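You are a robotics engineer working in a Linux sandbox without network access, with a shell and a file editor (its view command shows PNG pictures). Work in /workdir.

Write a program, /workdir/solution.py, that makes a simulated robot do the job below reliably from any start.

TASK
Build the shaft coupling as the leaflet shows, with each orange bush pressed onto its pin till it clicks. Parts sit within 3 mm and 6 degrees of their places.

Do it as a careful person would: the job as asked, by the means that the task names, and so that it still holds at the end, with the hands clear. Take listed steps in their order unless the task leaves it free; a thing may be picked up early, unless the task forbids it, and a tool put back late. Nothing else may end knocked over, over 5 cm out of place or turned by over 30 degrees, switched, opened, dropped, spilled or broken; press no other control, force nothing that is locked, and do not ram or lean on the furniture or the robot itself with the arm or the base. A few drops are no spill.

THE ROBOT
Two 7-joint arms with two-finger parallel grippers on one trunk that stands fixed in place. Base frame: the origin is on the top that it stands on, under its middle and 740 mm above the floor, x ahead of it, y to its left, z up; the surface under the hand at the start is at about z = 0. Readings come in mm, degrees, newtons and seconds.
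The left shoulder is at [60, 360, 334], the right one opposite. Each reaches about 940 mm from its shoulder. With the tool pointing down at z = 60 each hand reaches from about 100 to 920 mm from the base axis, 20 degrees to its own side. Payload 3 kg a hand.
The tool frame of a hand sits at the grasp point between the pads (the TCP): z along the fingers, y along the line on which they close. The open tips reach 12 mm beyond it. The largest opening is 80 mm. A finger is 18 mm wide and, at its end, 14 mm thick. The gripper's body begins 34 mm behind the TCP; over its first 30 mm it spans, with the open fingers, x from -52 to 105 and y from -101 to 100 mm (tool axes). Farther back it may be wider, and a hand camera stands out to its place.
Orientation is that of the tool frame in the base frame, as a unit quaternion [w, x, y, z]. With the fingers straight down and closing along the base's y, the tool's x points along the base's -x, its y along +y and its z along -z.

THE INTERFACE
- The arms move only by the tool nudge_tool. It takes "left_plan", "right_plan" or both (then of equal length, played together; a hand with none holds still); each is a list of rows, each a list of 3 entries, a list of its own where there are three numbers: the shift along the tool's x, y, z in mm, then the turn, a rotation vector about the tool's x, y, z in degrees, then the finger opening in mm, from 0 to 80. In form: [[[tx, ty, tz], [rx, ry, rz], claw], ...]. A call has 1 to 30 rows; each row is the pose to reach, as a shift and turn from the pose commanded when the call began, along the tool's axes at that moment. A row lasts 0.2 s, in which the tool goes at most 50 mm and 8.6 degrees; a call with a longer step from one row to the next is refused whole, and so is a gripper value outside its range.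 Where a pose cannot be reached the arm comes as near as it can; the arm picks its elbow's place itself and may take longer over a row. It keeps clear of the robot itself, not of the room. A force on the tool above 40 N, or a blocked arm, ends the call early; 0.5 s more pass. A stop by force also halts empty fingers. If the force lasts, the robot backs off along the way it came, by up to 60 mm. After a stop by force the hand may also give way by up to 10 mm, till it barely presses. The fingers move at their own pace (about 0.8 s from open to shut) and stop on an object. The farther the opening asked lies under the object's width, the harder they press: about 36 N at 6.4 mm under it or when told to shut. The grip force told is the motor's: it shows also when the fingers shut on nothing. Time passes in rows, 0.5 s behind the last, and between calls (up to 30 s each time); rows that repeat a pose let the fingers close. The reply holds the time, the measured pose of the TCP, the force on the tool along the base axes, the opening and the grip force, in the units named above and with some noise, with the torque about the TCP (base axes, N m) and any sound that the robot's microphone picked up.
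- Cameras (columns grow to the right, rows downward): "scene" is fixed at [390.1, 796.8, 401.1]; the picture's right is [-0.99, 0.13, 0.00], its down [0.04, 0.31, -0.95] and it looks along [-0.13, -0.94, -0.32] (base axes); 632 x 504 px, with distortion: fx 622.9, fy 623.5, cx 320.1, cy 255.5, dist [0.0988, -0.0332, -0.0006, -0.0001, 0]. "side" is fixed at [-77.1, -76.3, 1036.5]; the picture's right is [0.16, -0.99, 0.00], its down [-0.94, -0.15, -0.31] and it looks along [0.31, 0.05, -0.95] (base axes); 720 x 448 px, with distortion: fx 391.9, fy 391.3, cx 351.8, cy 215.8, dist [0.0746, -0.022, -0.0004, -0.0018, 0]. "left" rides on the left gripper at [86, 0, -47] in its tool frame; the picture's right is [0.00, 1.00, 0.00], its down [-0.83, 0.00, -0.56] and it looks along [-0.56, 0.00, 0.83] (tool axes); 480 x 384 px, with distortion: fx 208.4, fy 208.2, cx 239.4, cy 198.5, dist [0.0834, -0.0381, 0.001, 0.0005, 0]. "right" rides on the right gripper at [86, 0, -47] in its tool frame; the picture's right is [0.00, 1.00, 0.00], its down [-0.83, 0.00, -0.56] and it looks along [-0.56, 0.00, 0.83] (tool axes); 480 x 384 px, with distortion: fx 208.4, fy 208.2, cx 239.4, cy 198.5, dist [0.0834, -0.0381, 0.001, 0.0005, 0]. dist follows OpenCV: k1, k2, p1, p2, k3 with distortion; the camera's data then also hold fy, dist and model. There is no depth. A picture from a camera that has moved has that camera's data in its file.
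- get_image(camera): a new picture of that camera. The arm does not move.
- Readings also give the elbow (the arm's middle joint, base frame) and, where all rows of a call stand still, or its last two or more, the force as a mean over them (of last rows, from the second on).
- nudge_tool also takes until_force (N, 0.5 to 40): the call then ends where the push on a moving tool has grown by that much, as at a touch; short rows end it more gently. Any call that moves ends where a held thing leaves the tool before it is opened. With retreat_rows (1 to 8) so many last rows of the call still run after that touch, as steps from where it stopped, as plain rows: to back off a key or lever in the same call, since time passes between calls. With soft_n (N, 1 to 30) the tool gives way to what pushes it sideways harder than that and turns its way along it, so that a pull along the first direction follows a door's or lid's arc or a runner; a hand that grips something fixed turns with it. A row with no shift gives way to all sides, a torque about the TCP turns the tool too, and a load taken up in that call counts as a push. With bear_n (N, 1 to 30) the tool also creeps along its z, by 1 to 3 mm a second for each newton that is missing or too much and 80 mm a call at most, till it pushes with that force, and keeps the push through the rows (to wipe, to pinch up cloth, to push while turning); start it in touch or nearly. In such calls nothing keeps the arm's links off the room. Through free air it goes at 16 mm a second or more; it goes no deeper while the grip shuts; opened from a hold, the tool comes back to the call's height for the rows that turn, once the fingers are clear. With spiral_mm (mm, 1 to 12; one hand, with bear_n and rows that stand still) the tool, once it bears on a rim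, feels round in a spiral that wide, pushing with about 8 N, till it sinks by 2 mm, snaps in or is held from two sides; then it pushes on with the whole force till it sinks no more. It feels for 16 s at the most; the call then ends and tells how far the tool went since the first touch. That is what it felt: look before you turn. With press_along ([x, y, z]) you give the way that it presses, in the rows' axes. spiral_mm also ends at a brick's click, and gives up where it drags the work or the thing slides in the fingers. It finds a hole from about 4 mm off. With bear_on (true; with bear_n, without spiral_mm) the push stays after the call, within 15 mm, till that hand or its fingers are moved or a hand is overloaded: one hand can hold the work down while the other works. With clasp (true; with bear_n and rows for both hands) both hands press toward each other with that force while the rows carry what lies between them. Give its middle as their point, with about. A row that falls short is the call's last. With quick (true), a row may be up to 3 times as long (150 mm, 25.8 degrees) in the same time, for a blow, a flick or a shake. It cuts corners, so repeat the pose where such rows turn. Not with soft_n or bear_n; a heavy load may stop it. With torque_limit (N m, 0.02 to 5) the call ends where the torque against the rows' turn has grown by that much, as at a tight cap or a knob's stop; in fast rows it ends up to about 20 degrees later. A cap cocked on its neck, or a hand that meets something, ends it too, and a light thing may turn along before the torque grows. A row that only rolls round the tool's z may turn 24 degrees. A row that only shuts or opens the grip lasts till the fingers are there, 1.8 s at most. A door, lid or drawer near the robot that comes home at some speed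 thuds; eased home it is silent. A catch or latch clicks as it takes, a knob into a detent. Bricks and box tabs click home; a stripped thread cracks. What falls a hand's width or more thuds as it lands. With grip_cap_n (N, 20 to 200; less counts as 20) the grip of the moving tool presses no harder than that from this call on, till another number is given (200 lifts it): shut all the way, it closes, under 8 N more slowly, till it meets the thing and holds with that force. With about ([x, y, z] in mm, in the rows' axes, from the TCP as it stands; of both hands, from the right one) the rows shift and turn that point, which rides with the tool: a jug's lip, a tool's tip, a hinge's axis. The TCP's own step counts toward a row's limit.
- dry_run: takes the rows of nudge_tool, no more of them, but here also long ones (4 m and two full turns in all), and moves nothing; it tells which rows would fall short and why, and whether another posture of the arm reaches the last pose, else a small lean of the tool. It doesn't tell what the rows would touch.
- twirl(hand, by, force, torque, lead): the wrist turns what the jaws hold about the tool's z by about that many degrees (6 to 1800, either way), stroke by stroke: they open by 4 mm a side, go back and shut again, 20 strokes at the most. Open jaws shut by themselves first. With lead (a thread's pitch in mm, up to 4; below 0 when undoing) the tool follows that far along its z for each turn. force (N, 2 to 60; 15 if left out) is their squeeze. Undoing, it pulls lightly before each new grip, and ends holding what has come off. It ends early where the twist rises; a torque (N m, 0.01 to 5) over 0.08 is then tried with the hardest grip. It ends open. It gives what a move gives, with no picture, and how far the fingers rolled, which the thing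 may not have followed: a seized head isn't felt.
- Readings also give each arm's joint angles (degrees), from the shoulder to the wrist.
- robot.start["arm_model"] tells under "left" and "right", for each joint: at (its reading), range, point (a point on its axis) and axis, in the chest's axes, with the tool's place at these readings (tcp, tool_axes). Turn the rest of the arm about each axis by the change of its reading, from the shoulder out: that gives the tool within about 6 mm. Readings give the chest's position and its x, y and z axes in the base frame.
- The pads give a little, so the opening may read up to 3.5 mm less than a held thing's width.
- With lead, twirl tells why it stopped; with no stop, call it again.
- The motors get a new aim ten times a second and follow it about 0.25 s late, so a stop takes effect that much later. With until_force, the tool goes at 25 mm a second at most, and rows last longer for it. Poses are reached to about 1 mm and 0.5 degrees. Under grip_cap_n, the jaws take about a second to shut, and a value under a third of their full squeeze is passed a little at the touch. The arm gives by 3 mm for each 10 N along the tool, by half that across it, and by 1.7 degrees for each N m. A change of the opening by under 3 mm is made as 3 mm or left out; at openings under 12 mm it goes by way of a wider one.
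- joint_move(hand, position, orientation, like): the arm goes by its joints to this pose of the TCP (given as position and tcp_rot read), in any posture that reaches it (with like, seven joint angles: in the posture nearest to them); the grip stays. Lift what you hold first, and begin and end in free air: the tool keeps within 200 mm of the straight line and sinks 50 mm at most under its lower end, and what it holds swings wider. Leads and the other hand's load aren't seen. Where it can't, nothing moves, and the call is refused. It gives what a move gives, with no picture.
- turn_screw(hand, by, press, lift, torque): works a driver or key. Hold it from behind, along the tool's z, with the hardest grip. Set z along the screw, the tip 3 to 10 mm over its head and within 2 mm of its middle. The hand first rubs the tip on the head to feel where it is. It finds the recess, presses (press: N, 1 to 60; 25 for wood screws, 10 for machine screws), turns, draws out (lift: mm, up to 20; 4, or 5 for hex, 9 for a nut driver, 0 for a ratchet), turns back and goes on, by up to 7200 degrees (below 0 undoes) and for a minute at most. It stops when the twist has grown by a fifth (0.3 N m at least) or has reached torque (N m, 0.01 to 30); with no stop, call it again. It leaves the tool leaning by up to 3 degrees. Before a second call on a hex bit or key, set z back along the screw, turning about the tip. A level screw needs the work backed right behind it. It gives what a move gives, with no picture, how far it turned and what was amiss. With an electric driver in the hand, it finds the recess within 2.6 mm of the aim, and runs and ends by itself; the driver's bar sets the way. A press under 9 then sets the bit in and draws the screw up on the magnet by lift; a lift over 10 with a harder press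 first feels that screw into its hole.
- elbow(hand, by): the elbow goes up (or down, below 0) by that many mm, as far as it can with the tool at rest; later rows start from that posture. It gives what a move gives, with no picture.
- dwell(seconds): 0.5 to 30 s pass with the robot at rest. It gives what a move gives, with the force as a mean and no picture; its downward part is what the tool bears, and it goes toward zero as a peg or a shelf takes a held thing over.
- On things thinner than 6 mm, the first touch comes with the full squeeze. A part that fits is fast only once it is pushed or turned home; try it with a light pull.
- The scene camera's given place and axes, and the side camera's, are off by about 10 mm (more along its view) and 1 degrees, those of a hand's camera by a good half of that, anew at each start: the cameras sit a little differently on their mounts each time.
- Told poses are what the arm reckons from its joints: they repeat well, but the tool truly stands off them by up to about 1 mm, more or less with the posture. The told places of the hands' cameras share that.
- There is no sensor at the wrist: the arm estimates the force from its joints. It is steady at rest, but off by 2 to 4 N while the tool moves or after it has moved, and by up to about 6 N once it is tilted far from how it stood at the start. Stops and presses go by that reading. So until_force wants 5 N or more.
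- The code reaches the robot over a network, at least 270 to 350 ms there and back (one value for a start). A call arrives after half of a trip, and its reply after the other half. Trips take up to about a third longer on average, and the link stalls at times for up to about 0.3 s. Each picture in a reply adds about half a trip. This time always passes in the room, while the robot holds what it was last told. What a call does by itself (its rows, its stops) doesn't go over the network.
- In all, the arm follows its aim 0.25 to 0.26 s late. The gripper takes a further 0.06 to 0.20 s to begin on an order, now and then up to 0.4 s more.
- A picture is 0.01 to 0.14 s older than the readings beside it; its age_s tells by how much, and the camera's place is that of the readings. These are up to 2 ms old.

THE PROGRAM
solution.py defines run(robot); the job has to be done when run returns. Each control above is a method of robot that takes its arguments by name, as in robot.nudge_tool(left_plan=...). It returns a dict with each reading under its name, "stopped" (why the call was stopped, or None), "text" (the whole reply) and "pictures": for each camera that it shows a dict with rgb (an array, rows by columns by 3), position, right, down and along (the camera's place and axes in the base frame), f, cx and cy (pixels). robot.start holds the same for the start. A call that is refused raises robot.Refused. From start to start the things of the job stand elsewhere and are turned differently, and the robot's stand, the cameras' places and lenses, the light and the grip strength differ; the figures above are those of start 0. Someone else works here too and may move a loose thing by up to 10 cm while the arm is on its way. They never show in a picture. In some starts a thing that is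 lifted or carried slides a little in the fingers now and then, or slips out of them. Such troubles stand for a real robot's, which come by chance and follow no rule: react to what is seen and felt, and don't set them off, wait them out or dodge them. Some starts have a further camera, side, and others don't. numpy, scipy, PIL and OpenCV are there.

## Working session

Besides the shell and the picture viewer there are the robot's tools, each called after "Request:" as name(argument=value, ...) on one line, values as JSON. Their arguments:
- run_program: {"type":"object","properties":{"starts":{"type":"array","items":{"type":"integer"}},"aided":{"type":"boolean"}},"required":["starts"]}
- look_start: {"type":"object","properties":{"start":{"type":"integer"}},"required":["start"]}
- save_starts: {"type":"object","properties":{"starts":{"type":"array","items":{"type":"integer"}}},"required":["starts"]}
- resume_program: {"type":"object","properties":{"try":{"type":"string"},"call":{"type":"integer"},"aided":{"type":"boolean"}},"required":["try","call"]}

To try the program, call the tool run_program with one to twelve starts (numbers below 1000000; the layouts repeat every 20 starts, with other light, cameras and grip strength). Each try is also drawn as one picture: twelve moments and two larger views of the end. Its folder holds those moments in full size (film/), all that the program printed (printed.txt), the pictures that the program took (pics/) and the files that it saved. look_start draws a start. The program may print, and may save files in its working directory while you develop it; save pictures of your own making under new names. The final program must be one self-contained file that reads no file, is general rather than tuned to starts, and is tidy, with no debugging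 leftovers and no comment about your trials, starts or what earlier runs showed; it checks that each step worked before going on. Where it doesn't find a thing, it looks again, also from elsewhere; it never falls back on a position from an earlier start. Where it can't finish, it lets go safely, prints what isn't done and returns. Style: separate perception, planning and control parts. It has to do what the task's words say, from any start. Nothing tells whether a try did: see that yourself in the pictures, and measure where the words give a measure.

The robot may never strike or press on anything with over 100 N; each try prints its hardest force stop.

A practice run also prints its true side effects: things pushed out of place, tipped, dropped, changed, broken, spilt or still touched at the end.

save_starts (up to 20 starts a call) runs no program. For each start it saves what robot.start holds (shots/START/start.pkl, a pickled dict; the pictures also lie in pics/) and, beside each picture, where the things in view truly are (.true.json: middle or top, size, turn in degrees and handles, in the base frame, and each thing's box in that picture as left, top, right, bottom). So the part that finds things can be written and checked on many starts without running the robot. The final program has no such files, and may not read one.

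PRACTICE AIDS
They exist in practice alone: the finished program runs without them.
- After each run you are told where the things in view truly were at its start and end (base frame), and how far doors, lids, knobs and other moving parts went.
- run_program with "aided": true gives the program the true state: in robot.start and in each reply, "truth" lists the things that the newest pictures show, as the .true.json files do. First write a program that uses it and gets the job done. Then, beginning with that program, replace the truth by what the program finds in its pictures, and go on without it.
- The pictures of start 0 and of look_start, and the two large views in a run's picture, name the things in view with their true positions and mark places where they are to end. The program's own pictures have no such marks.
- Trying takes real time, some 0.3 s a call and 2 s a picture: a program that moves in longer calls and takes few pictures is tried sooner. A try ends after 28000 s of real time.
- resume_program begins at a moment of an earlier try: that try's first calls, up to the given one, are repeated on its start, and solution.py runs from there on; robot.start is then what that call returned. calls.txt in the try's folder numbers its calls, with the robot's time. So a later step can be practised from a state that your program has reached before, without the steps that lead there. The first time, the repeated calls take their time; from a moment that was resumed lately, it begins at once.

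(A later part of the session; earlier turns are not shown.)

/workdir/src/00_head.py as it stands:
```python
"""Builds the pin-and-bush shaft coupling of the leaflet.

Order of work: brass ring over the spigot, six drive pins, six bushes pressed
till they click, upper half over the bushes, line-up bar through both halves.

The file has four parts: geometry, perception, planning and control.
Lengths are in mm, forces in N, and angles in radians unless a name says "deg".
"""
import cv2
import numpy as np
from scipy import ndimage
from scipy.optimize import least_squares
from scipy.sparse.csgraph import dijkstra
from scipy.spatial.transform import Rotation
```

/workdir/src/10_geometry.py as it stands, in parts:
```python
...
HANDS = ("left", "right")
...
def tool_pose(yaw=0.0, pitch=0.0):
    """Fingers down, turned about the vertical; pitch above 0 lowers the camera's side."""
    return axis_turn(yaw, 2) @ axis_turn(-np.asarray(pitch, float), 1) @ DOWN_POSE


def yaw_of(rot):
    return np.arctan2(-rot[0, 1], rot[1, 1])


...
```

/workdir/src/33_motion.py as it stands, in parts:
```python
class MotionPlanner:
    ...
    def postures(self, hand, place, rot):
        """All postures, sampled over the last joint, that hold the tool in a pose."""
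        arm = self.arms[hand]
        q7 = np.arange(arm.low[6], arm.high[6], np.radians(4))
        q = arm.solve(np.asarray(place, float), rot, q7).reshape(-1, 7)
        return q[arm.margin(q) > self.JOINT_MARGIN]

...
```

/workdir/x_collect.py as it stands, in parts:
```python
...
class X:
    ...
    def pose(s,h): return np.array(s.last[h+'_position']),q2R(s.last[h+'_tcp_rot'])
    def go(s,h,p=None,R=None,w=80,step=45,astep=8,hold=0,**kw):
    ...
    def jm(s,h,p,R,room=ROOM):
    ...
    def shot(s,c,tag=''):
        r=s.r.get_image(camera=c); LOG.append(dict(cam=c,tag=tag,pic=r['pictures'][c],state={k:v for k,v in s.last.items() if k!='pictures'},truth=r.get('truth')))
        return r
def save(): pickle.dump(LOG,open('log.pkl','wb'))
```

```bash
cd /workdir; cat > x4.py <<'E'
def run(robot):
    x=X(robot); rad=np.radians
    import builtins; pr=builtins.print; builtins.print=lambda *a,**k: pr(*a,**k) if 'jm' not in a and 'go' not in a else None
    for h in HANDS:
        p,R=x.pose(h); x.go(h,[min(p[0],520),p[1],max(p[2],345)],w=12,hold=2)
    SG=dict(left=1,right=-1)
    def park(h): x.jm(h,[260,SG[h]*640,330],tool_pose(SG[h]*rad(55)))
    first='left' if x.pose('right')[0][1]+x.pose('left')[0][1]<0 else 'right'
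    second=HANDS[first=='left']
    park(second)
    T=None
    for h in (first,second):
        s=SG[h]
        for px,py,yaw in ((470,420,0),(280,400,0),(170,160,-60),(260,40,-30),(420,170,0)):
            if x.jm(h,[px,s*py,230+(px>450)*30],tool_pose(s*rad(yaw),rad(-30))):
                r=x.shot(h,'survey')
                for t in r['truth']:
                    if t['name'].startswith('lower'): T=np.array(t['centre'])
        if T is None: T=np.array([310,0,0])
        base=np.arctan2(T[1]-s*360,T[0]-60)
        if x.jm(h,[T[0],T[1],190],tool_pose(base*.6)):
            x.shot(h,'cal')
            q7=np.degrees(x.P.posture[h][6]); yaw0=yaw_of(x.pose(h)[1])
            mid=np.degrees(x.P.arms[h].low[6]+x.P.arms[h].high[6])/2
            for d in (-100,0,100):
                x.go(h,[T[0],T[1],125],tool_pose(yaw0-rad(mid*.4+d-q7)),w=12,hold=1); x.shot(h,'cal')
            x.go(h,[T[0],T[1],200],w=12)
        park(h)
    save(); builtins.print=pr
E
sed -i 's/np.radians(4))$/np.radians(1.5))/' src/33_motion.py; grep -n "radians(1.5)\|JOINT_MARGIN =" src/33_motion.py; sed -i 's/JOINT_MARGIN = np.radians(1.5)/JOINT_MARGIN = np.radians(4)/' src/33_motion.py
cat src/00_head.py src/10_geometry.py src/3[0-3]*.py x_collect.py x4.py > solution.py
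```

```text
4:    JOINT_MARGIN = np.radians(4)
43:        q7 = np.arange(arm.low[6], arm.high[6], np.radians(1.5))
```

Request:
run_program(starts=[2,3,5,6,9,10,12,13,15,18], aided=true)

```text
start 2: the program crashed; ended at 2 s after 1 calls; force stops 0; side effects: none; picture: runs/007_start2/film.png
truly, at the start (base frame, mm): brass distance ring middle [270.0, -186.0, 4.0], turned -40.0 degrees; drive pin middle [432.0, 42.0, 20.0], turned -162.0 degrees; drive pin middle [450.0, -112.0, 20.0], turned -83.0 degrees; drive pin middle [260.0, 259.0, 20.0], turned -43.0 degrees; drive pin middle [122.0, -63.0, 20.0], turned 145.0 degrees; drive pin middle [354.0, 40.0, 20.0], turned 144.0 degrees; drive pin middle [368.0, 228.0, 20.0], turned -173.0 degrees; upper coupling half middle [202.0, -448.0, 22.0], turned 105.0 degrees; line-up bar middle [541.0, 217.0, 47.0], turned 91.0 degrees; orange bush middle [183.0, -64.0, 9.0], turned 177.0 degrees; orange bush middle [391.0, -338.0, 9.0], turned 105.0 degrees; orange bush middle [473.0, -394.0, 9.0], turned -133.0 degrees; orange bush middle [409.0, -129.0, 9.0], turned 33.0 degrees; orange bush middle [191.0, -326.0, 9.0], turned -61.0 degrees; orange bush middle [459.0, -268.0, 9.0], turned 0.0 degrees; leaflet middle [641.0, -182.0, 133.0], turned -89.0 degrees
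truly, at the end (base frame, mm): brass distance ring middle [270.0, -186.0, 4.0], turned -40.0 degrees; drive pin middle [432.0, 42.0, 20.0], turned -162.0 degrees; drive pin middle [450.0, -112.0, 20.0], turned -83.0 degrees; drive pin middle [260.0, 259.0, 20.0], turned -43.0 degrees; drive pin middle [122.0, -63.0, 20.0], turned 145.0 degrees; drive pin middle [354.0, 40.0, 20.0], turned 144.0 degrees; drive pin middle [368.0, 228.0, 20.0], turned -173.0 degrees; upper coupling half middle [202.0, -448.0, 22.0], turned 105.0 degrees; line-up bar middle [541.0, 217.0, 47.0], turned 91.0 degrees; orange bush middle [183.0, -64.0, 9.0], turned 177.0 degrees; orange bush middle [391.0, -338.0, 9.0], turned 105.0 degrees; orange bush middle [473.0, -394.0, 9.0], turned -133.0 degrees; orange bush middle [409.0, -129.0, 9.0], turned 33.0 degrees; orange bush middle [191.0, -326.0, 9.0], turned -61.0 degrees; orange bush middle [459.0, -268.0, 9.0], turned 0.0 degrees; leaflet middle [641.0, -182.0, 133.0], turned -89.0 degrees
Traceback (most recent call last):
  File "solution.py", line 424, in run
    p,R=x.pose(h); x.go(h,[min(p[0],520),p[1],max(p[2],345)],w=12,hold=2)
                   ~~~~^^^^^^^^^^^^^^^^^^^^^^^^^^^^^^^^^^^^^^^^^^^^^^^^^^
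  File "solution.py", line 400, in go
    print(h[0],'go',np.round(p,1),'->',r[h+'_position'],'F',r[h+'_wrist_force'],'w',r[h+'_width'],r[h+'_gripper_force'],'t',r['time_s'],r['stopped'] or '',extra(r))
    ~~~~~^^^^^^^^^^^^^^^^^^^^^^^^^^^^^^^^^^^^^^^^^^^^^^^^^^^^^^^^^^^^^^^^^^^^^^^^^^^^^^^^^^^^^^^^^^^^^^^^^^^^^^^^^^^^^^^^^^^^^^^^^^^^^^^^^^^^^^^^^^^^^^^^^^^^^^^^^^^
  File "solution.py", line 422, in <lambda>
    import builtins; pr=builtins.print; builtins.print=lambda *a,**k: pr(*a,**k) if 'jm' not in a and 'go' not in a else None
                                                                                    ^^^^^^^^^^^^^
ValueError: The truth value of an array with more than one element is ambiguous. Use a.any() or a.all()

start 3: the program crashed; ended at 1 s after 1 calls; force stops 0; side effects: none; picture: runs/007_start3/film.png
truly, at the start (base frame, mm): brass distance ring middle [315.0, 192.0, 4.0], turned -107.0 degrees; drive pin middle [214.0, 370.0, 20.0], turned 46.0 degrees; drive pin middle [275.0, 380.0, 20.0], turned 168.0 degrees; drive pin middle [220.0, -126.0, 20.0], turned 70.0 degrees; drive pin middle [138.0, 194.0, 20.0], turned -157.0 degrees; drive pin middle [87.0, 36.0, 20.0], turned 61.0 degrees; drive pin middle [371.0, 37.0, 20.0], turned 112.0 degrees; upper coupling half middle [356.0, -305.0, 22.0], turned 144.0 degrees; line-up bar middle [501.0, 304.0, 47.0], turned -70.0 degrees; orange bush middle [178.0, -106.0, 9.0], turned -86.0 degrees; orange bush middle [130.0, -26.0, 9.0], turned 164.0 degrees; orange bush middle [158.0, 112.0, 9.0], turned -38.0 degrees; orange bush middle [113.0, 151.0, 9.0], turned -15.0 degrees; orange bush middle [231.0, 90.0, 9.0], turned -71.0 degrees; orange bush middle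 [165.0, -330.0, 9.0], turned 143.0 degrees; leaflet middle [507.0, 4.0, 133.0], turned -90.0 degrees
truly, at the end (base frame, mm): brass distance ring middle [315.0, 192.0, 4.0], turned -107.0 degrees; drive pin middle [214.0, 370.0, 20.0], turned 46.0 degrees; drive pin middle [275.0, 380.0, 20.0], turned 168.0 degrees; drive pin middle [220.0, -126.0, 20.0], turned 70.0 degrees; drive pin middle [138.0, 194.0, 20.0], turned -157.0 degrees; drive pin middle [87.0, 36.0, 20.0], turned 61.0 degrees; drive pin middle [371.0, 37.0, 20.0], turned 112.0 degrees; upper coupling half middle [356.0, -305.0, 22.0], turned 144.0 degrees; line-up bar middle [501.0, 304.0, 47.0], turned -70.0 degrees; orange bush middle [178.0, -106.0, 9.0], turned -86.0 degrees; orange bush middle [130.0, -26.0, 9.0], turned 164.0 degrees; orange bush middle [158.0, 112.0, 9.0], turned -38.0 degrees; orange bush middle [113.0, 151.0, 9.0], turned -15.0 degrees; orange bush middle [231.0, 90.0, 9.0], turned -71.0 degrees; orange bush middle [165.0, -330.0, 9.0], turned 143.0 degrees; leaflet middle [507.0, 4.0, 133.0], turned -90.0 degrees
Traceback (most recent call last):
  File "solution.py", line 424, in run
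    p,R=x.pose(h); x.go(h,[min(p[0],520),p[1],max(p[2],345)],w=12,hold=2)
                   ~~~~^^^^^^^^^^^^^^^^^^^^^^^^^^^^^^^^^^^^^^^^^^^^^^^^^^
  File "solution.py", line 400, in go
    print(h[0],'go',np.round(p,1),'->',r[h+'_position'],'F',r[h+'_wrist_force'],'w',r[h+'_width'],r[h+'_gripper_force'],'t',r['time_s'],r['stopped'] or '',extra(r))
    ~~~~~^^^^^^^^^^^^^^^^^^^^^^^^^^^^^^^^^^^^^^^^^^^^^^^^^^^^^^^^^^^^^^^^^^^^^^^^^^^^^^^^^^^^^^^^^^^^^^^^^^^^^^^^^^^^^^^^^^^^^^^^^^^^^^^^^^^^^^^^^^^^^^^^^^^^^^^^^^^
  File "solution.py", line 422, in <lambda>
    import builtins; pr=builtins.print; builtins.print=lambda *a,**k: pr(*a,**k) if 'jm' not in a and 'go' not in a else None
                                                                                    ^^^^^^^^^^^^^
ValueError: The truth value of an array with more than one element is ambiguous. Use a.any() or a.all()

start 5: the program crashed; ended at 2 s after 1 calls; force stops 0; side effects: none; picture: runs/007_start5/film.png
truly, at the start (base frame, mm): brass distance ring middle [342.0, 408.0, 4.0], turned -78.0 degrees; drive pin middle [429.0, 133.0, 20.0], turned -20.0 degrees; drive pin middle [335.0, 406.0, 20.0], turned 172.0 degrees; drive pin middle [339.0, -122.0, 20.0], turned 150.0 degrees; drive pin middle [229.0, 125.0, 20.0], turned 81.0 degrees; drive pin middle [431.0, 375.0, 20.0], turned 8.0 degrees; drive pin middle [472.0, 197.0, 20.0], turned -164.0 degrees; upper coupling half middle [361.0, -314.0, 22.0], turned 154.0 degrees; line-up bar middle [558.0, 324.0, 47.0], turned -131.0 degrees; orange bush middle [434.0, -63.0, 9.0], turned 137.0 degrees; orange bush middle [238.0, -93.0, 9.0], turned 93.0 degrees; orange bush middle [341.0, -75.0, 9.0], turned 122.0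 degrees; orange bush middle [244.0, -348.0, 9.0], turned -53.0 degrees; orange bush middle [427.0, 93.0, 9.0], turned 101.0 degrees; orange bush middle [203.0, -36.0, 9.0], turned -69.0 degrees; leaflet middle [618.0, -22.0, 133.0], turned -85.0 degrees
truly, at the end (base frame, mm): brass distance ring middle [342.0, 408.0, 4.0], turned -78.0 degrees; drive pin middle [429.0, 133.0, 20.0], turned -20.0 degrees; drive pin middle [335.0, 406.0, 20.0], turned 172.0 degrees; drive pin middle [339.0, -122.0, 20.0], turned 150.0 degrees; drive pin middle [229.0, 125.0, 20.0], turned 81.0 degrees; drive pin middle [431.0, 375.0, 20.0], turned 8.0 degrees; drive pin middle [472.0, 197.0, 20.0], turned -164.0 degrees; upper coupling half middle [361.0, -314.0, 22.0], turned 154.0 degrees; line-up bar middle [558.0, 324.0, 47.0], turned -131.0 degrees; orange bush middle [434.0, -63.0, 9.0], turned 137.0 degrees; orange bush middle [238.0, -93.0, 9.0], turned 93.0 degrees; orange bush middle [341.0, -75.0, 9.0], turned 122.0 degrees; orange bush middle [244.0, -348.0, 9.0], turned -53.0 degrees; orange bush middle [427.0, 93.0, 9.0], turned 101.0 degrees; orange bush middle [203.0, -36.0, 9.0], turned -69.0 degrees; leaflet middle [618.0, -22.0, 133.0], turned -85.0 degrees
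Traceback (most recent call last):
  File "solution.py", line 424, in run
    p,R=x.pose(h); x.go(h,[min(p[0],520),p[1],max(p[2],345)],w=12,hold=2)
                   ~~~~^^^^^^^^^^^^^^^^^^^^^^^^^^^^^^^^^^^^^^^^^^^^^^^^^^
  File "solution.py", line 400, in go
    print(h[0],'go',np.round(p,1),'->',r[h+'_position'],'F',r[h+'_wrist_force'],'w',r[h+'_width'],r[h+'_gripper_force'],'t',r['time_s'],r['stopped'] or '',extra(r))
    ~~~~~^^^^^^^^^^^^^^^^^^^^^^^^^^^^^^^^^^^^^^^^^^^^^^^^^^^^^^^^^^^^^^^^^^^^^^^^^^^^^^^^^^^^^^^^^^^^^^^^^^^^^^^^^^^^^^^^^^^^^^^^^^^^^^^^^^^^^^^^^^^^^^^^^^^^^^^^^^^
  File "solution.py", line 422, in <lambda>
    import builtins; pr=builtins.print; builtins.print=lambda *a,**k: pr(*a,**k) if 'jm' not in a and 'go' not in a else None
                                                                                    ^^^^^^^^^^^^^
ValueError: The truth value of an array with more than one element is ambiguous. Use a.any() or a.all()

start 6: the program crashed; ended at 2 s after 1 calls; force stops 0; side effects: none; picture: runs/007_start6/film.png
truly, at the start (base frame, mm): brass distance ring middle [237.0, 141.0, 4.0], turned -9.0 degrees; drive pin middle [314.0, 452.0, 20.0], turned -76.0 degrees; drive pin middle [60.0, 172.0, 20.0], turned -7.0 degrees; drive pin middle [281.0, -73.0, 20.0], turned -138.0 degrees; drive pin middle [153.0, 176.0, 20.0], turned 69.0 degrees; drive pin middle [380.0, 235.0, 20.0], turned -81.0 degrees; drive pin middle [454.0, -84.0, 20.0], turned 153.0 degrees; upper coupling half middle [315.0, -178.0, 22.0], turned -166.0 degrees; line-up bar middle [478.0, 134.0, 47.0], turned -105.0 degrees; orange bush middle [149.0, 50.0, 9.0], turned -151.0 degrees; orange bush middle [194.0, 53.0, 9.0], turned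 -126.0 degrees; orange bush middle [309.0, 5.0, 9.0], turned 101.0 degrees; orange bush middle [238.0, 54.0, 9.0], turned -163.0 degrees; orange bush middle [412.0, -12.0, 9.0], turned 61.0 degrees; orange bush middle [188.0, -89.0, 9.0], turned -139.0 degrees; leaflet middle [623.0, 96.0, 133.0], turned -91.0 degrees
truly, at the end (base frame, mm): brass distance ring middle [237.0, 141.0, 4.0], turned -9.0 degrees; drive pin middle [314.0, 452.0, 20.0], turned -76.0 degrees; drive pin middle [60.0, 172.0, 20.0], turned -7.0 degrees; drive pin middle [281.0, -73.0, 20.0], turned -138.0 degrees; drive pin middle [153.0, 176.0, 20.0], turned 69.0 degrees; drive pin middle [380.0, 235.0, 20.0], turned -81.0 degrees; drive pin middle [454.0, -84.0, 20.0], turned 153.0 degrees; upper coupling half middle [315.0, -178.0, 22.0], turned -166.0 degrees; line-up bar middle [478.0, 134.0, 47.0], turned -105.0 degrees; orange bush middle [149.0, 50.0, 9.0], turned -151.0 degrees; orange bush middle [194.0, 53.0, 9.0], turned -126.0 degrees; orange bush middle [309.0, 5.0, 9.0], turned 101.0 degrees; orange bush middle [238.0, 54.0, 9.0], turned -163.0 degrees; orange bush middle [412.0, -12.0, 9.0], turned 61.0 degrees; orange bush middle [188.0, -89.0, 9.0], turned -139.0 degrees; leaflet middle [623.0, 96.0, 133.0], turned -91.0 degrees
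Traceback (most recent call last):
  File "solution.py", line 424, in run
    p,R=x.pose(h); x.go(h,[min(p[0],520),p[1],max(p[2],345)],w=12,hold=2)
                   ~~~~^^^^^^^^^^^^^^^^^^^^^^^^^^^^^^^^^^^^^^^^^^^^^^^^^^
  File "solution.py", line 400, in go
    print(h[0],'go',np.round(p,1),'->',r[h+'_position'],'F',r[h+'_wrist_force'],'w',r[h+'_width'],r[h+'_gripper_force'],'t',r['time_s'],r['stopped'] or '',extra(r))
    ~~~~~^^^^^^^^^^^^^^^^^^^^^^^^^^^^^^^^^^^^^^^^^^^^^^^^^^^^^^^^^^^^^^^^^^^^^^^^^^^^^^^^^^^^^^^^^^^^^^^^^^^^^^^^^^^^^^^^^^^^^^^^^^^^^^^^^^^^^^^^^^^^^^^^^^^^^^^^^^^
  File "solution.py", line 422, in <lambda>
    import builtins; pr=builtins.print; builtins.print=lambda *a,**k: pr(*a,**k) if 'jm' not in a and 'go' not in a else None
                                                                                    ^^^^^^^^^^^^^
ValueError: The truth value of an array with more than one element is ambiguous. Use a.any() or a.all()

start 9: the program crashed; ended at 2 s after 1 calls; force stops 0; side effects: none; picture: runs/007_start9/film.png
truly, at the start (base frame, mm): brass distance ring middle [245.0, 105.0, 4.0], turned 119.0 degrees; drive pin middle [212.0, 52.0, 20.0], turned 100.0 degrees; drive pin middle [364.0, 207.0, 20.0], turned 87.0 degrees; drive pin middle [355.0, 80.0, 20.0], turned -104.0 degrees; drive pin middle [482.0, 125.0, 20.0], turned -140.0 degrees; drive pin middle [481.0, 254.0, 20.0], turned 74.0 degrees; drive pin middle [473.0, 180.0, 20.0], turned -7.0 degrees; upper coupling half middle [180.0, -75.0, 22.0], turned 75.0 degrees; line-up bar middle [145.0, 30.0, 47.0], turned -55.0 degrees; orange bush middle [325.0, -166.0, 9.0], turned -78.0 degrees; orange bush middle [228.0, -280.0, 9.0], turned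 -122.0 degrees; orange bush middle [438.0, -316.0, 9.0], turned -39.0 degrees; orange bush middle [400.0, -120.0, 9.0], turned 80.0 degrees; orange bush middle [376.0, -189.0, 9.0], turned -18.0 degrees; orange bush middle [462.0, 2.0, 9.0], turned 62.0 degrees; leaflet middle [644.0, -103.0, 133.0], turned -87.0 degrees
truly, at the end (base frame, mm): brass distance ring middle [245.0, 105.0, 4.0], turned 119.0 degrees; drive pin middle [212.0, 52.0, 20.0], turned 100.0 degrees; drive pin middle [364.0, 207.0, 20.0], turned 87.0 degrees; drive pin middle [355.0, 80.0, 20.0], turned -104.0 degrees; drive pin middle [482.0, 125.0, 20.0], turned -140.0 degrees; drive pin middle [481.0, 254.0, 20.0], turned 74.0 degrees; drive pin middle [473.0, 180.0, 20.0], turned -7.0 degrees; upper coupling half middle [180.0, -75.0, 22.0], turned 75.0 degrees; line-up bar middle [145.0, 30.0, 47.0], turned -55.0 degrees; orange bush middle [325.0, -166.0, 9.0], turned -78.0 degrees; orange bush middle [228.0, -280.0, 9.0], turned -122.0 degrees; orange bush middle [438.0, -316.0, 9.0], turned -39.0 degrees; orange bush middle [400.0, -120.0, 9.0], turned 80.0 degrees; orange bush middle [376.0, -189.0, 9.0], turned -18.0 degrees; orange bush middle [462.0, 2.0, 9.0], turned 62.0 degrees; leaflet middle [644.0, -103.0, 133.0], turned -87.0 degrees
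Traceback (most recent call last):
  File "solution.py", line 424, in run
    p,R=x.pose(h); x.go(h,[min(p[0],520),p[1],max(p[2],345)],w=12,hold=2)
                   ~~~~^^^^^^^^^^^^^^^^^^^^^^^^^^^^^^^^^^^^^^^^^^^^^^^^^^
  File "solution.py", line 400, in go
    print(h[0],'go',np.round(p,1),'->',r[h+'_position'],'F',r[h+'_wrist_force'],'w',r[h+'_width'],r[h+'_gripper_force'],'t',r['time_s'],r['stopped'] or '',extra(r))
    ~~~~~^^^^^^^^^^^^^^^^^^^^^^^^^^^^^^^^^^^^^^^^^^^^^^^^^^^^^^^^^^^^^^^^^^^^^^^^^^^^^^^^^^^^^^^^^^^^^^^^^^^^^^^^^^^^^^^^^^^^^^^^^^^^^^^^^^^^^^^^^^^^^^^^^^^^^^^^^^^
  File "solution.py", line 422, in <lambda>
    import builtins; pr=builtins.print; builtins.print=lambda *a,**k: pr(*a,**k) if 'jm' not in a and 'go' not in a else None
                                                                                    ^^^^^^^^^^^^^
ValueError: The truth value of an array with more than one element is ambiguous. Use a.any() or a.all()

start 10: the program crashed; ended at 2 s after 1 calls; force stops 0; side effects: none; picture: runs/007_start10/film.png
truly, at the start (base frame, mm): brass distance ring middle [448.0, 203.0, 4.0], turned -14.0 degrees; drive pin middle [430.0, -164.0, 20.0], turned -56.0 degrees; drive pin middle [312.0, -281.0, 20.0], turned -27.0 degrees; drive pin middle [218.0, -216.0, 20.0], turned -111.0 degrees; drive pin middle [242.0, 77.0, 20.0], turned -134.0 degrees; drive pin middle [199.0, -75.0, 20.0], turned -26.0 degrees; drive pin middle [356.0, 159.0, 20.0], turned 40.0 degrees; upper coupling half middle [365.0, -375.0, 22.0], turned 17.0 degrees; line-up bar middle [552.0, 71.0, 47.0], turned 130.0 degrees; orange bush middle [231.0, -122.0, 9.0], turned -119.0 degrees; orange bush middle [323.0, -80.0, 9.0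], turned -113.0 degrees; orange bush middle [340.0, -480.0, 9.0], turned 20.0 degrees; orange bush middle [165.0, -171.0, 9.0], turned -148.0 degrees; orange bush middle [118.0, -238.0, 9.0], turned 76.0 degrees; orange bush middle [185.0, -492.0, 9.0], turned -51.0 degrees; leaflet middle [556.0, -228.0, 133.0], turned -90.0 degrees
truly, at the end (base frame, mm): brass distance ring middle [448.0, 203.0, 4.0], turned -14.0 degrees; drive pin middle [430.0, -164.0, 20.0], turned -56.0 degrees; drive pin middle [312.0, -281.0, 20.0], turned -27.0 degrees; drive pin middle [218.0, -216.0, 20.0], turned -111.0 degrees; drive pin middle [242.0, 77.0, 20.0], turned -134.0 degrees; drive pin middle [199.0, -75.0, 20.0], turned -26.0 degrees; drive pin middle [356.0, 159.0, 20.0], turned 40.0 degrees; upper coupling half middle [365.0, -375.0, 22.0], turned 17.0 degrees; line-up bar middle [552.0, 71.0, 47.0], turned 130.0 degrees; orange bush middle [231.0, -122.0, 9.0], turned -119.0 degrees; orange bush middle [323.0, -80.0, 9.0], turned -113.0 degrees; orange bush middle [340.0, -480.0, 9.0], turned 20.0 degrees; orange bush middle [165.0, -171.0, 9.0], turned -148.0 degrees; orange bush middle [118.0, -238.0, 9.0], turned 76.0 degrees; orange bush middle [185.0, -492.0, 9.0], turned -51.0 degrees; leaflet middle [556.0, -228.0, 133.0], turned -90.0 degrees
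Traceback (most recent call last):
  File "solution.py", line 424, in run
    p,R=x.pose(h); x.go(h,[min(p[0],520),p[1],max(p[2],345)],w=12,hold=2)
                   ~~~~^^^^^^^^^^^^^^^^^^^^^^^^^^^^^^^^^^^^^^^^^^^^^^^^^^
  File "solution.py", line 400, in go
    print(h[0],'go',np.round(p,1),'->',r[h+'_position'],'F',r[h+'_wrist_force'],'w',r[h+'_width'],r[h+'_gripper_force'],'t',r['time_s'],r['stopped'] or '',extra(r))
    ~~~~~^^^^^^^^^^^^^^^^^^^^^^^^^^^^^^^^^^^^^^^^^^^^^^^^^^^^^^^^^^^^^^^^^^^^^^^^^^^^^^^^^^^^^^^^^^^^^^^^^^^^^^^^^^^^^^^^^^^^^^^^^^^^^^^^^^^^^^^^^^^^^^^^^^^^^^^^^^^
  File "solution.py", line 422, in <lambda>
    import builtins; pr=builtins.print; builtins.print=lambda *a,**k: pr(*a,**k) if 'jm' not in a and 'go' not in a else None
                                                                                    ^^^^^^^^^^^^^
ValueError: The truth value of an array with more than one element is ambiguous. Use a.any() or a.all()

start 12: the program crashed; ended at 2 s after 1 calls; force stops 0; side effects: none; picture: runs/007_start12/film.png
truly, at the start (base frame, mm): brass distance ring middle [491.0, -7.0, 4.0], turned -70.0 degrees; drive pin middle [486.0, 69.0, 20.0], turned 68.0 degrees; drive pin middle [364.0, 28.0, 20.0], turned 126.0 degrees; drive pin middle [428.0, -206.0, 20.0], turned -85.0 degrees; drive pin middle [418.0, 294.0, 20.0], turned 63.0 degrees; drive pin middle [236.0, 10.0, 20.0], turned 130.0 degrees; drive pin middle [323.0, 4.0, 20.0], turned 12.0 degrees; upper coupling half middle [327.0, -420.0, 22.0], turned -71.0 degrees; line-up bar middle [562.0, 194.0, 47.0], turned 157.0 degrees; orange bush middle [316.0, -323.0, 9.0], turned 23.0 degrees; orange bush middle [495.0, -81.0, 9.0], turned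 -81.0 degrees; orange bush middle [452.0, -137.0, 9.0], turned -179.0 degrees; orange bush middle [398.0, -325.0, 9.0], turned 81.0 degrees; orange bush middle [393.0, -270.0, 9.0], turned -141.0 degrees; orange bush middle [390.0, -215.0, 9.0], turned 171.0 degrees; leaflet middle [637.0, -119.0, 133.0], turned -92.0 degrees
truly, at the end (base frame, mm): brass distance ring middle [491.0, -7.0, 4.0], turned -70.0 degrees; drive pin middle [486.0, 69.0, 20.0], turned 68.0 degrees; drive pin middle [364.0, 28.0, 20.0], turned 126.0 degrees; drive pin middle [428.0, -206.0, 20.0], turned -85.0 degrees; drive pin middle [418.0, 294.0, 20.0], turned 63.0 degrees; drive pin middle [236.0, 10.0, 20.0], turned 130.0 degrees; drive pin middle [323.0, 4.0, 20.0], turned 12.0 degrees; upper coupling half middle [327.0, -420.0, 22.0], turned -71.0 degrees; line-up bar middle [562.0, 194.0, 47.0], turned 157.0 degrees; orange bush middle [316.0, -323.0, 9.0], turned 23.0 degrees; orange bush middle [495.0, -81.0, 9.0], turned -81.0 degrees; orange bush middle [452.0, -137.0, 9.0], turned -179.0 degrees; orange bush middle [398.0, -325.0, 9.0], turned 81.0 degrees; orange bush middle [393.0, -270.0, 9.0], turned -141.0 degrees; orange bush middle [390.0, -215.0, 9.0], turned 171.0 degrees; leaflet middle [637.0, -119.0, 133.0], turned -92.0 degrees
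Traceback (most recent call last):
  File "solution.py", line 424, in run
    p,R=x.pose(h); x.go(h,[min(p[0],520),p[1],max(p[2],345)],w=12,hold=2)
                   ~~~~^^^^^^^^^^^^^^^^^^^^^^^^^^^^^^^^^^^^^^^^^^^^^^^^^^
  File "solution.py", line 400, in go
    print(h[0],'go',np.round(p,1),'->',r[h+'_position'],'F',r[h+'_wrist_force'],'w',r[h+'_width'],r[h+'_gripper_force'],'t',r['time_s'],r['stopped'] or '',extra(r))
    ~~~~~^^^^^^^^^^^^^^^^^^^^^^^^^^^^^^^^^^^^^^^^^^^^^^^^^^^^^^^^^^^^^^^^^^^^^^^^^^^^^^^^^^^^^^^^^^^^^^^^^^^^^^^^^^^^^^^^^^^^^^^^^^^^^^^^^^^^^^^^^^^^^^^^^^^^^^^^^^^
  File "solution.py", line 422, in <lambda>
    import builtins; pr=builtins.print; builtins.print=lambda *a,**k: pr(*a,**k) if 'jm' not in a and 'go' not in a else None
                                                                                    ^^^^^^^^^^^^^
ValueError: The truth value of an array with more than one element is ambiguous. Use a.any() or a.all()

start 13: the program crashed; ended at 2 s after 1 calls; force stops 0; side effects: none; picture: runs/007_start13/film.png
truly, at the start (base frame, mm): brass distance ring middle [235.0, 147.0, 4.0], turned 173.0 degrees; drive pin middle [293.0, 120.0, 20.0], turned -175.0 degrees; drive pin middle [500.0, 186.0, 20.0], turned -119.0 degrees; drive pin middle [159.0, -47.0, 20.0], turned 62.0 degrees; drive pin middle [244.0, 83.0, 20.0], turned -137.0 degrees; drive pin middle [178.0, 189.0, 20.0], turned -82.0 degrees; drive pin middle [432.0, 190.0, 20.0], turned -149.0 degrees; upper coupling half middle [331.0, -347.0, 22.0], turned 29.0 degrees; line-up bar middle [101.0, 39.0, 47.0], turned -16.0 degrees; orange bush middle [417.0, -69.0, 9.0], turned -162.0 degrees; orange bush middle [153.0, -224.0, 9.0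], turned -5.0 degrees; orange bush middle [254.0, -112.0, 9.0], turned -116.0 degrees; orange bush middle [334.0, -105.0, 9.0], turned 63.0 degrees; orange bush middle [195.0, -92.0, 9.0], turned 60.0 degrees; orange bush middle [316.0, -195.0, 9.0], turned 112.0 degrees; leaflet middle [649.0, -34.0, 133.0], turned -92.0 degrees
truly, at the end (base frame, mm): brass distance ring middle [235.0, 147.0, 4.0], turned 173.0 degrees; drive pin middle [293.0, 120.0, 20.0], turned -175.0 degrees; drive pin middle [500.0, 186.0, 20.0], turned -119.0 degrees; drive pin middle [159.0, -47.0, 20.0], turned 62.0 degrees; drive pin middle [244.0, 83.0, 20.0], turned -137.0 degrees; drive pin middle [178.0, 189.0, 20.0], turned -82.0 degrees; drive pin middle [432.0, 190.0, 20.0], turned -149.0 degrees; upper coupling half middle [331.0, -347.0, 22.0], turned 29.0 degrees; line-up bar middle [101.0, 39.0, 47.0], turned -16.0 degrees; orange bush middle [417.0, -69.0, 9.0], turned -162.0 degrees; orange bush middle [153.0, -224.0, 9.0], turned -5.0 degrees; orange bush middle [254.0, -112.0, 9.0], turned -116.0 degrees; orange bush middle [334.0, -105.0, 9.0], turned 63.0 degrees; orange bush middle [195.0, -92.0, 9.0], turned 60.0 degrees; orange bush middle [316.0, -195.0, 9.0], turned 112.0 degrees; leaflet middle [649.0, -34.0, 133.0], turned -92.0 degrees
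Traceback (most recent call last):
  File "solution.py", line 424, in run
    p,R=x.pose(h); x.go(h,[min(p[0],520),p[1],max(p[2],345)],w=12,hold=2)
                   ~~~~^^^^^^^^^^^^^^^^^^^^^^^^^^^^^^^^^^^^^^^^^^^^^^^^^^
  File "solution.py", line 400, in go
    print(h[0],'go',np.round(p,1),'->',r[h+'_position'],'F',r[h+'_wrist_force'],'w',r[h+'_width'],r[h+'_gripper_force'],'t',r['time_s'],r['stopped'] or '',extra(r))
    ~~~~~^^^^^^^^^^^^^^^^^^^^^^^^^^^^^^^^^^^^^^^^^^^^^^^^^^^^^^^^^^^^^^^^^^^^^^^^^^^^^^^^^^^^^^^^^^^^^^^^^^^^^^^^^^^^^^^^^^^^^^^^^^^^^^^^^^^^^^^^^^^^^^^^^^^^^^^^^^^
  File "solution.py", line 422, in <lambda>
    import builtins; pr=builtins.print; builtins.print=lambda *a,**k: pr(*a,**k) if 'jm' not in a and 'go' not in a else None
                                                                                    ^^^^^^^^^^^^^
ValueError: The truth value of an array with more than one element is ambiguous. Use a.any() or a.all()

start 15: the program crashed; ended at 2 s after 1 calls; force stops 0; side effects: none; picture: runs/007_start15/film.png
truly, at the start (base frame, mm): brass distance ring middle [340.0, 229.0, 4.0], turned -156.0 degrees; drive pin middle [476.0, 456.0, 20.0], turned -124.0 degrees; drive pin middle [301.0, -101.0, 20.0], turned -113.0 degrees; drive pin middle [293.0, 468.0, 20.0], turned 94.0 degrees; drive pin middle [425.0, 317.0, 20.0], turned 101.0 degrees; drive pin middle [205.0, 69.0, 20.0], turned -176.0 degrees; drive pin middle [164.0, 183.0, 20.0], turned -120.0 degrees; upper coupling half middle [408.0, -140.0, 22.0], turned 63.0 degrees; line-up bar middle [439.0, 207.0, 47.0], turned 118.0 degrees; orange bush middle [274.0, -45.0, 9.0], turned 42.0 degrees; orange bush middle [284.0, 10.0, 9.0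], turned 177.0 degrees; orange bush middle [340.0, 19.0, 9.0], turned 119.0 degrees; orange bush middle [148.0, -203.0, 9.0], turned -110.0 degrees; orange bush middle [287.0, -179.0, 9.0], turned -165.0 degrees; orange bush middle [83.0, -68.0, 9.0], turned -110.0 degrees; leaflet middle [618.0, 121.0, 133.0], turned -95.0 degrees
truly, at the end (base frame, mm): brass distance ring middle [340.0, 229.0, 4.0], turned -156.0 degrees; drive pin middle [476.0, 456.0, 20.0], turned -124.0 degrees; drive pin middle [301.0, -101.0, 20.0], turned -113.0 degrees; drive pin middle [293.0, 468.0, 20.0], turned 94.0 degrees; drive pin middle [425.0, 317.0, 20.0], turned 101.0 degrees; drive pin middle [205.0, 69.0, 20.0], turned -176.0 degrees; drive pin middle [164.0, 183.0, 20.0], turned -120.0 degrees; upper coupling half middle [408.0, -140.0, 22.0], turned 63.0 degrees; line-up bar middle [439.0, 207.0, 47.0], turned 118.0 degrees; orange bush middle [274.0, -45.0, 9.0], turned 42.0 degrees; orange bush middle [284.0, 10.0, 9.0], turned 177.0 degrees; orange bush middle [340.0, 19.0, 9.0], turned 119.0 degrees; orange bush middle [148.0, -203.0, 9.0], turned -110.0 degrees; orange bush middle [287.0, -179.0, 9.0], turned -165.0 degrees; orange bush middle [83.0, -68.0, 9.0], turned -110.0 degrees; leaflet middle [618.0, 121.0, 133.0], turned -95.0 degrees
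Traceback (most recent call last):
  File "solution.py", line 424, in run
    p,R=x.pose(h); x.go(h,[min(p[0],520),p[1],max(p[2],345)],w=12,hold=2)
                   ~~~~^^^^^^^^^^^^^^^^^^^^^^^^^^^^^^^^^^^^^^^^^^^^^^^^^^
  File "solution.py", line 400, in go
    print(h[0],'go',np.round(p,1),'->',r[h+'_position'],'F',r[h+'_wrist_force'],'w',r[h+'_width'],r[h+'_gripper_force'],'t',r['time_s'],r['stopped'] or '',extra(r))
    ~~~~~^^^^^^^^^^^^^^^^^^^^^^^^^^^^^^^^^^^^^^^^^^^^^^^^^^^^^^^^^^^^^^^^^^^^^^^^^^^^^^^^^^^^^^^^^^^^^^^^^^^^^^^^^^^^^^^^^^^^^^^^^^^^^^^^^^^^^^^^^^^^^^^^^^^^^^^^^^^
  File "solution.py", line 422, in <lambda>
    import builtins; pr=builtins.print; builtins.print=lambda *a,**k: pr(*a,**k) if 'jm' not in a and 'go' not in a else None
                                                                                    ^^^^^^^^^^^^^
ValueError: The truth value of an array with more than one element is ambiguous. Use a.any() or a.all()

start 18: the program crashed; ended at 2 s after 1 calls; force stops 0; side effects: none; picture: runs/007_start18/film.png
truly, at the start (base frame, mm): brass distance ring middle [131.0, 242.0, 4.0], turned -123.0 degrees; drive pin middle [455.0, 20.0, 20.0], turned -29.0 degrees; drive pin middle [416.0, 211.0, 9.0], turned 0.0 degrees; drive pin middle [266.0, -66.0, 20.0], turned 91.0 degrees; drive pin middle [414.0, 104.0, 20.0], turned -136.0 degrees; drive pin middle [247.0, 101.0, 20.0], turned 156.0 degrees; drive pin middle [446.0, -25.0, 20.0], turned 146.0 degrees; upper coupling half middle [318.0, -392.0, 22.0], turned 67.0 degrees; line-up bar middle [394.0, 153.0, 47.0], turned 68.0 degrees; orange bush middle [392.0, -208.0, 9.0], turned 174.0 degrees; orange bush middle [399.0, -72.0, 9.0], turned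 -116.0 degrees; orange bush middle [215.0, -98.0, 9.0], turned 138.0 degrees; orange bush middle [475.0, 123.0, 9.0], turned 110.0 degrees; orange bush middle [274.0, -160.0, 9.0], turned -179.0 degrees; orange bush middle [346.0, -257.0, 9.0], turned -58.0 degrees; leaflet middle [644.0, 43.0, 133.0], turned -87.0 degrees
truly, at the end (base frame, mm): brass distance ring middle [131.0, 242.0, 4.0], turned -123.0 degrees; drive pin middle [455.0, 20.0, 20.0], turned -29.0 degrees; drive pin middle [416.0, 211.0, 9.0], turned 0.0 degrees; drive pin middle [266.0, -66.0, 20.0], turned 91.0 degrees; drive pin middle [414.0, 104.0, 20.0], turned -136.0 degrees; drive pin middle [247.0, 101.0, 20.0], turned 156.0 degrees; drive pin middle [446.0, -25.0, 20.0], turned 146.0 degrees; upper coupling half middle [318.0, -392.0, 22.0], turned 67.0 degrees; line-up bar middle [394.0, 153.0, 47.0], turned 68.0 degrees; orange bush middle [392.0, -208.0, 9.0], turned 174.0 degrees; orange bush middle [399.0, -72.0, 9.0], turned -116.0 degrees; orange bush middle [215.0, -98.0, 9.0], turned 138.0 degrees; orange bush middle [475.0, 123.0, 9.0], turned 110.0 degrees; orange bush middle [274.0, -160.0, 9.0], turned -179.0 degrees; orange bush middle [346.0, -257.0, 9.0], turned -58.0 degrees; leaflet middle [644.0, 43.0, 133.0], turned -87.0 degrees
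Traceback (most recent call last):
  File "solution.py", line 424, in run
    p,R=x.pose(h); x.go(h,[min(p[0],520),p[1],max(p[2],345)],w=12,hold=2)
                   ~~~~^^^^^^^^^^^^^^^^^^^^^^^^^^^^^^^^^^^^^^^^^^^^^^^^^^
  File "solution.py", line 400, in go
    print(h[0],'go',np.round(p,1),'->',r[h+'_position'],'F',r[h+'_wrist_force'],'w',r[h+'_width'],r[h+'_gripper_force'],'t',r['time_s'],r['stopped'] or '',extra(r))
    ~~~~~^^^^^^^^^^^^^^^^^^^^^^^^^^^^^^^^^^^^^^^^^^^^^^^^^^^^^^^^^^^^^^^^^^^^^^^^^^^^^^^^^^^^^^^^^^^^^^^^^^^^^^^^^^^^^^^^^^^^^^^^^^^^^^^^^^^^^^^^^^^^^^^^^^^^^^^^^^^
  File "solution.py", line 422, in <lambda>
    import builtins; pr=builtins.print; builtins.print=lambda *a,**k: pr(*a,**k) if 'jm' not in a and 'go' not in a else None
                                                                                    ^^^^^^^^^^^^^
ValueError: The truth value of an array with more than one element is ambiguous. Use a.any() or a.all()
```

```bash
cd /workdir; sed -i "s/if 'jm' not in a and 'go' not in a else None/if not (len(a)>1 and str(a[1]) in ('jm','go')) else None/" x4.py
cat src/00_head.py src/10_geometry.py src/3[0-3]*.py x_collect.py x4.py > solution.py
```

```text
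(no output)
```

Request:
run_program(starts=[18], aided=true)

```text
start 18: the program ran to its end; ended at 77 s after 41 calls; force stops 0; side effects: none; picture: runs/008_start18/film.png
truly, at the start (base frame, mm): brass distance ring middle [131.0, 242.0, 4.0], turned -123.0 degrees; drive pin middle [455.0, 20.0, 20.0], turned -29.0 degrees; drive pin middle [416.0, 211.0, 9.0], turned 0.0 degrees; drive pin middle [266.0, -66.0, 20.0], turned 91.0 degrees; drive pin middle [414.0, 104.0, 20.0], turned -136.0 degrees; drive pin middle [247.0, 101.0, 20.0], turned 156.0 degrees; drive pin middle [446.0, -25.0, 20.0], turned 146.0 degrees; upper coupling half middle [318.0, -392.0, 22.0], turned 67.0 degrees; line-up bar middle [394.0, 153.0, 47.0], turned 68.0 degrees; orange bush middle [392.0, -208.0, 9.0], turned 174.0 degrees; orange bush middle [399.0, -72.0, 9.0], turned -116.0 degrees; orange bush middle [215.0, -98.0, 9.0], turned 138.0 degrees; orange bush middle [475.0, 123.0, 9.0], turned 110.0 degrees; orange bush middle [274.0, -160.0, 9.0], turned -179.0 degrees; orange bush middle [346.0, -257.0, 9.0], turned -58.0 degrees; leaflet middle [644.0, 43.0, 133.0], turned -87.0 degrees
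truly, at the end (base frame, mm): brass distance ring middle [131.0, 242.0, 4.0], turned -123.0 degrees; drive pin middle [455.0, 20.0, 20.0], turned -29.0 degrees; drive pin middle [416.0, 211.0, 9.0], turned 0.0 degrees; drive pin middle [266.0, -66.0, 20.0], turned 91.0 degrees; drive pin middle [414.0, 104.0, 20.0], turned -136.0 degrees; drive pin middle [247.0, 101.0, 20.0], turned 156.0 degrees; drive pin middle [446.0, -25.0, 20.0], turned 146.0 degrees; upper coupling half middle [318.0, -392.0, 22.0], turned 67.0 degrees; line-up bar middle [394.0, 153.0, 47.0], turned 68.0 degrees; orange bush middle [392.0, -208.0, 9.0], turned 174.0 degrees; orange bush middle [399.0, -72.0, 9.0], turned -116.0 degrees; orange bush middle [215.0, -98.0, 9.0], turned 138.0 degrees; orange bush middle [475.0, 123.0, 9.0], turned 110.0 degrees; orange bush middle [274.0, -160.0, 9.0], turned -179.0 degrees; orange bush middle [346.0, -257.0, 9.0], turned -58.0 degrees
no posture right [470, -420, 260]
no posture left [470, 420, 260]
```

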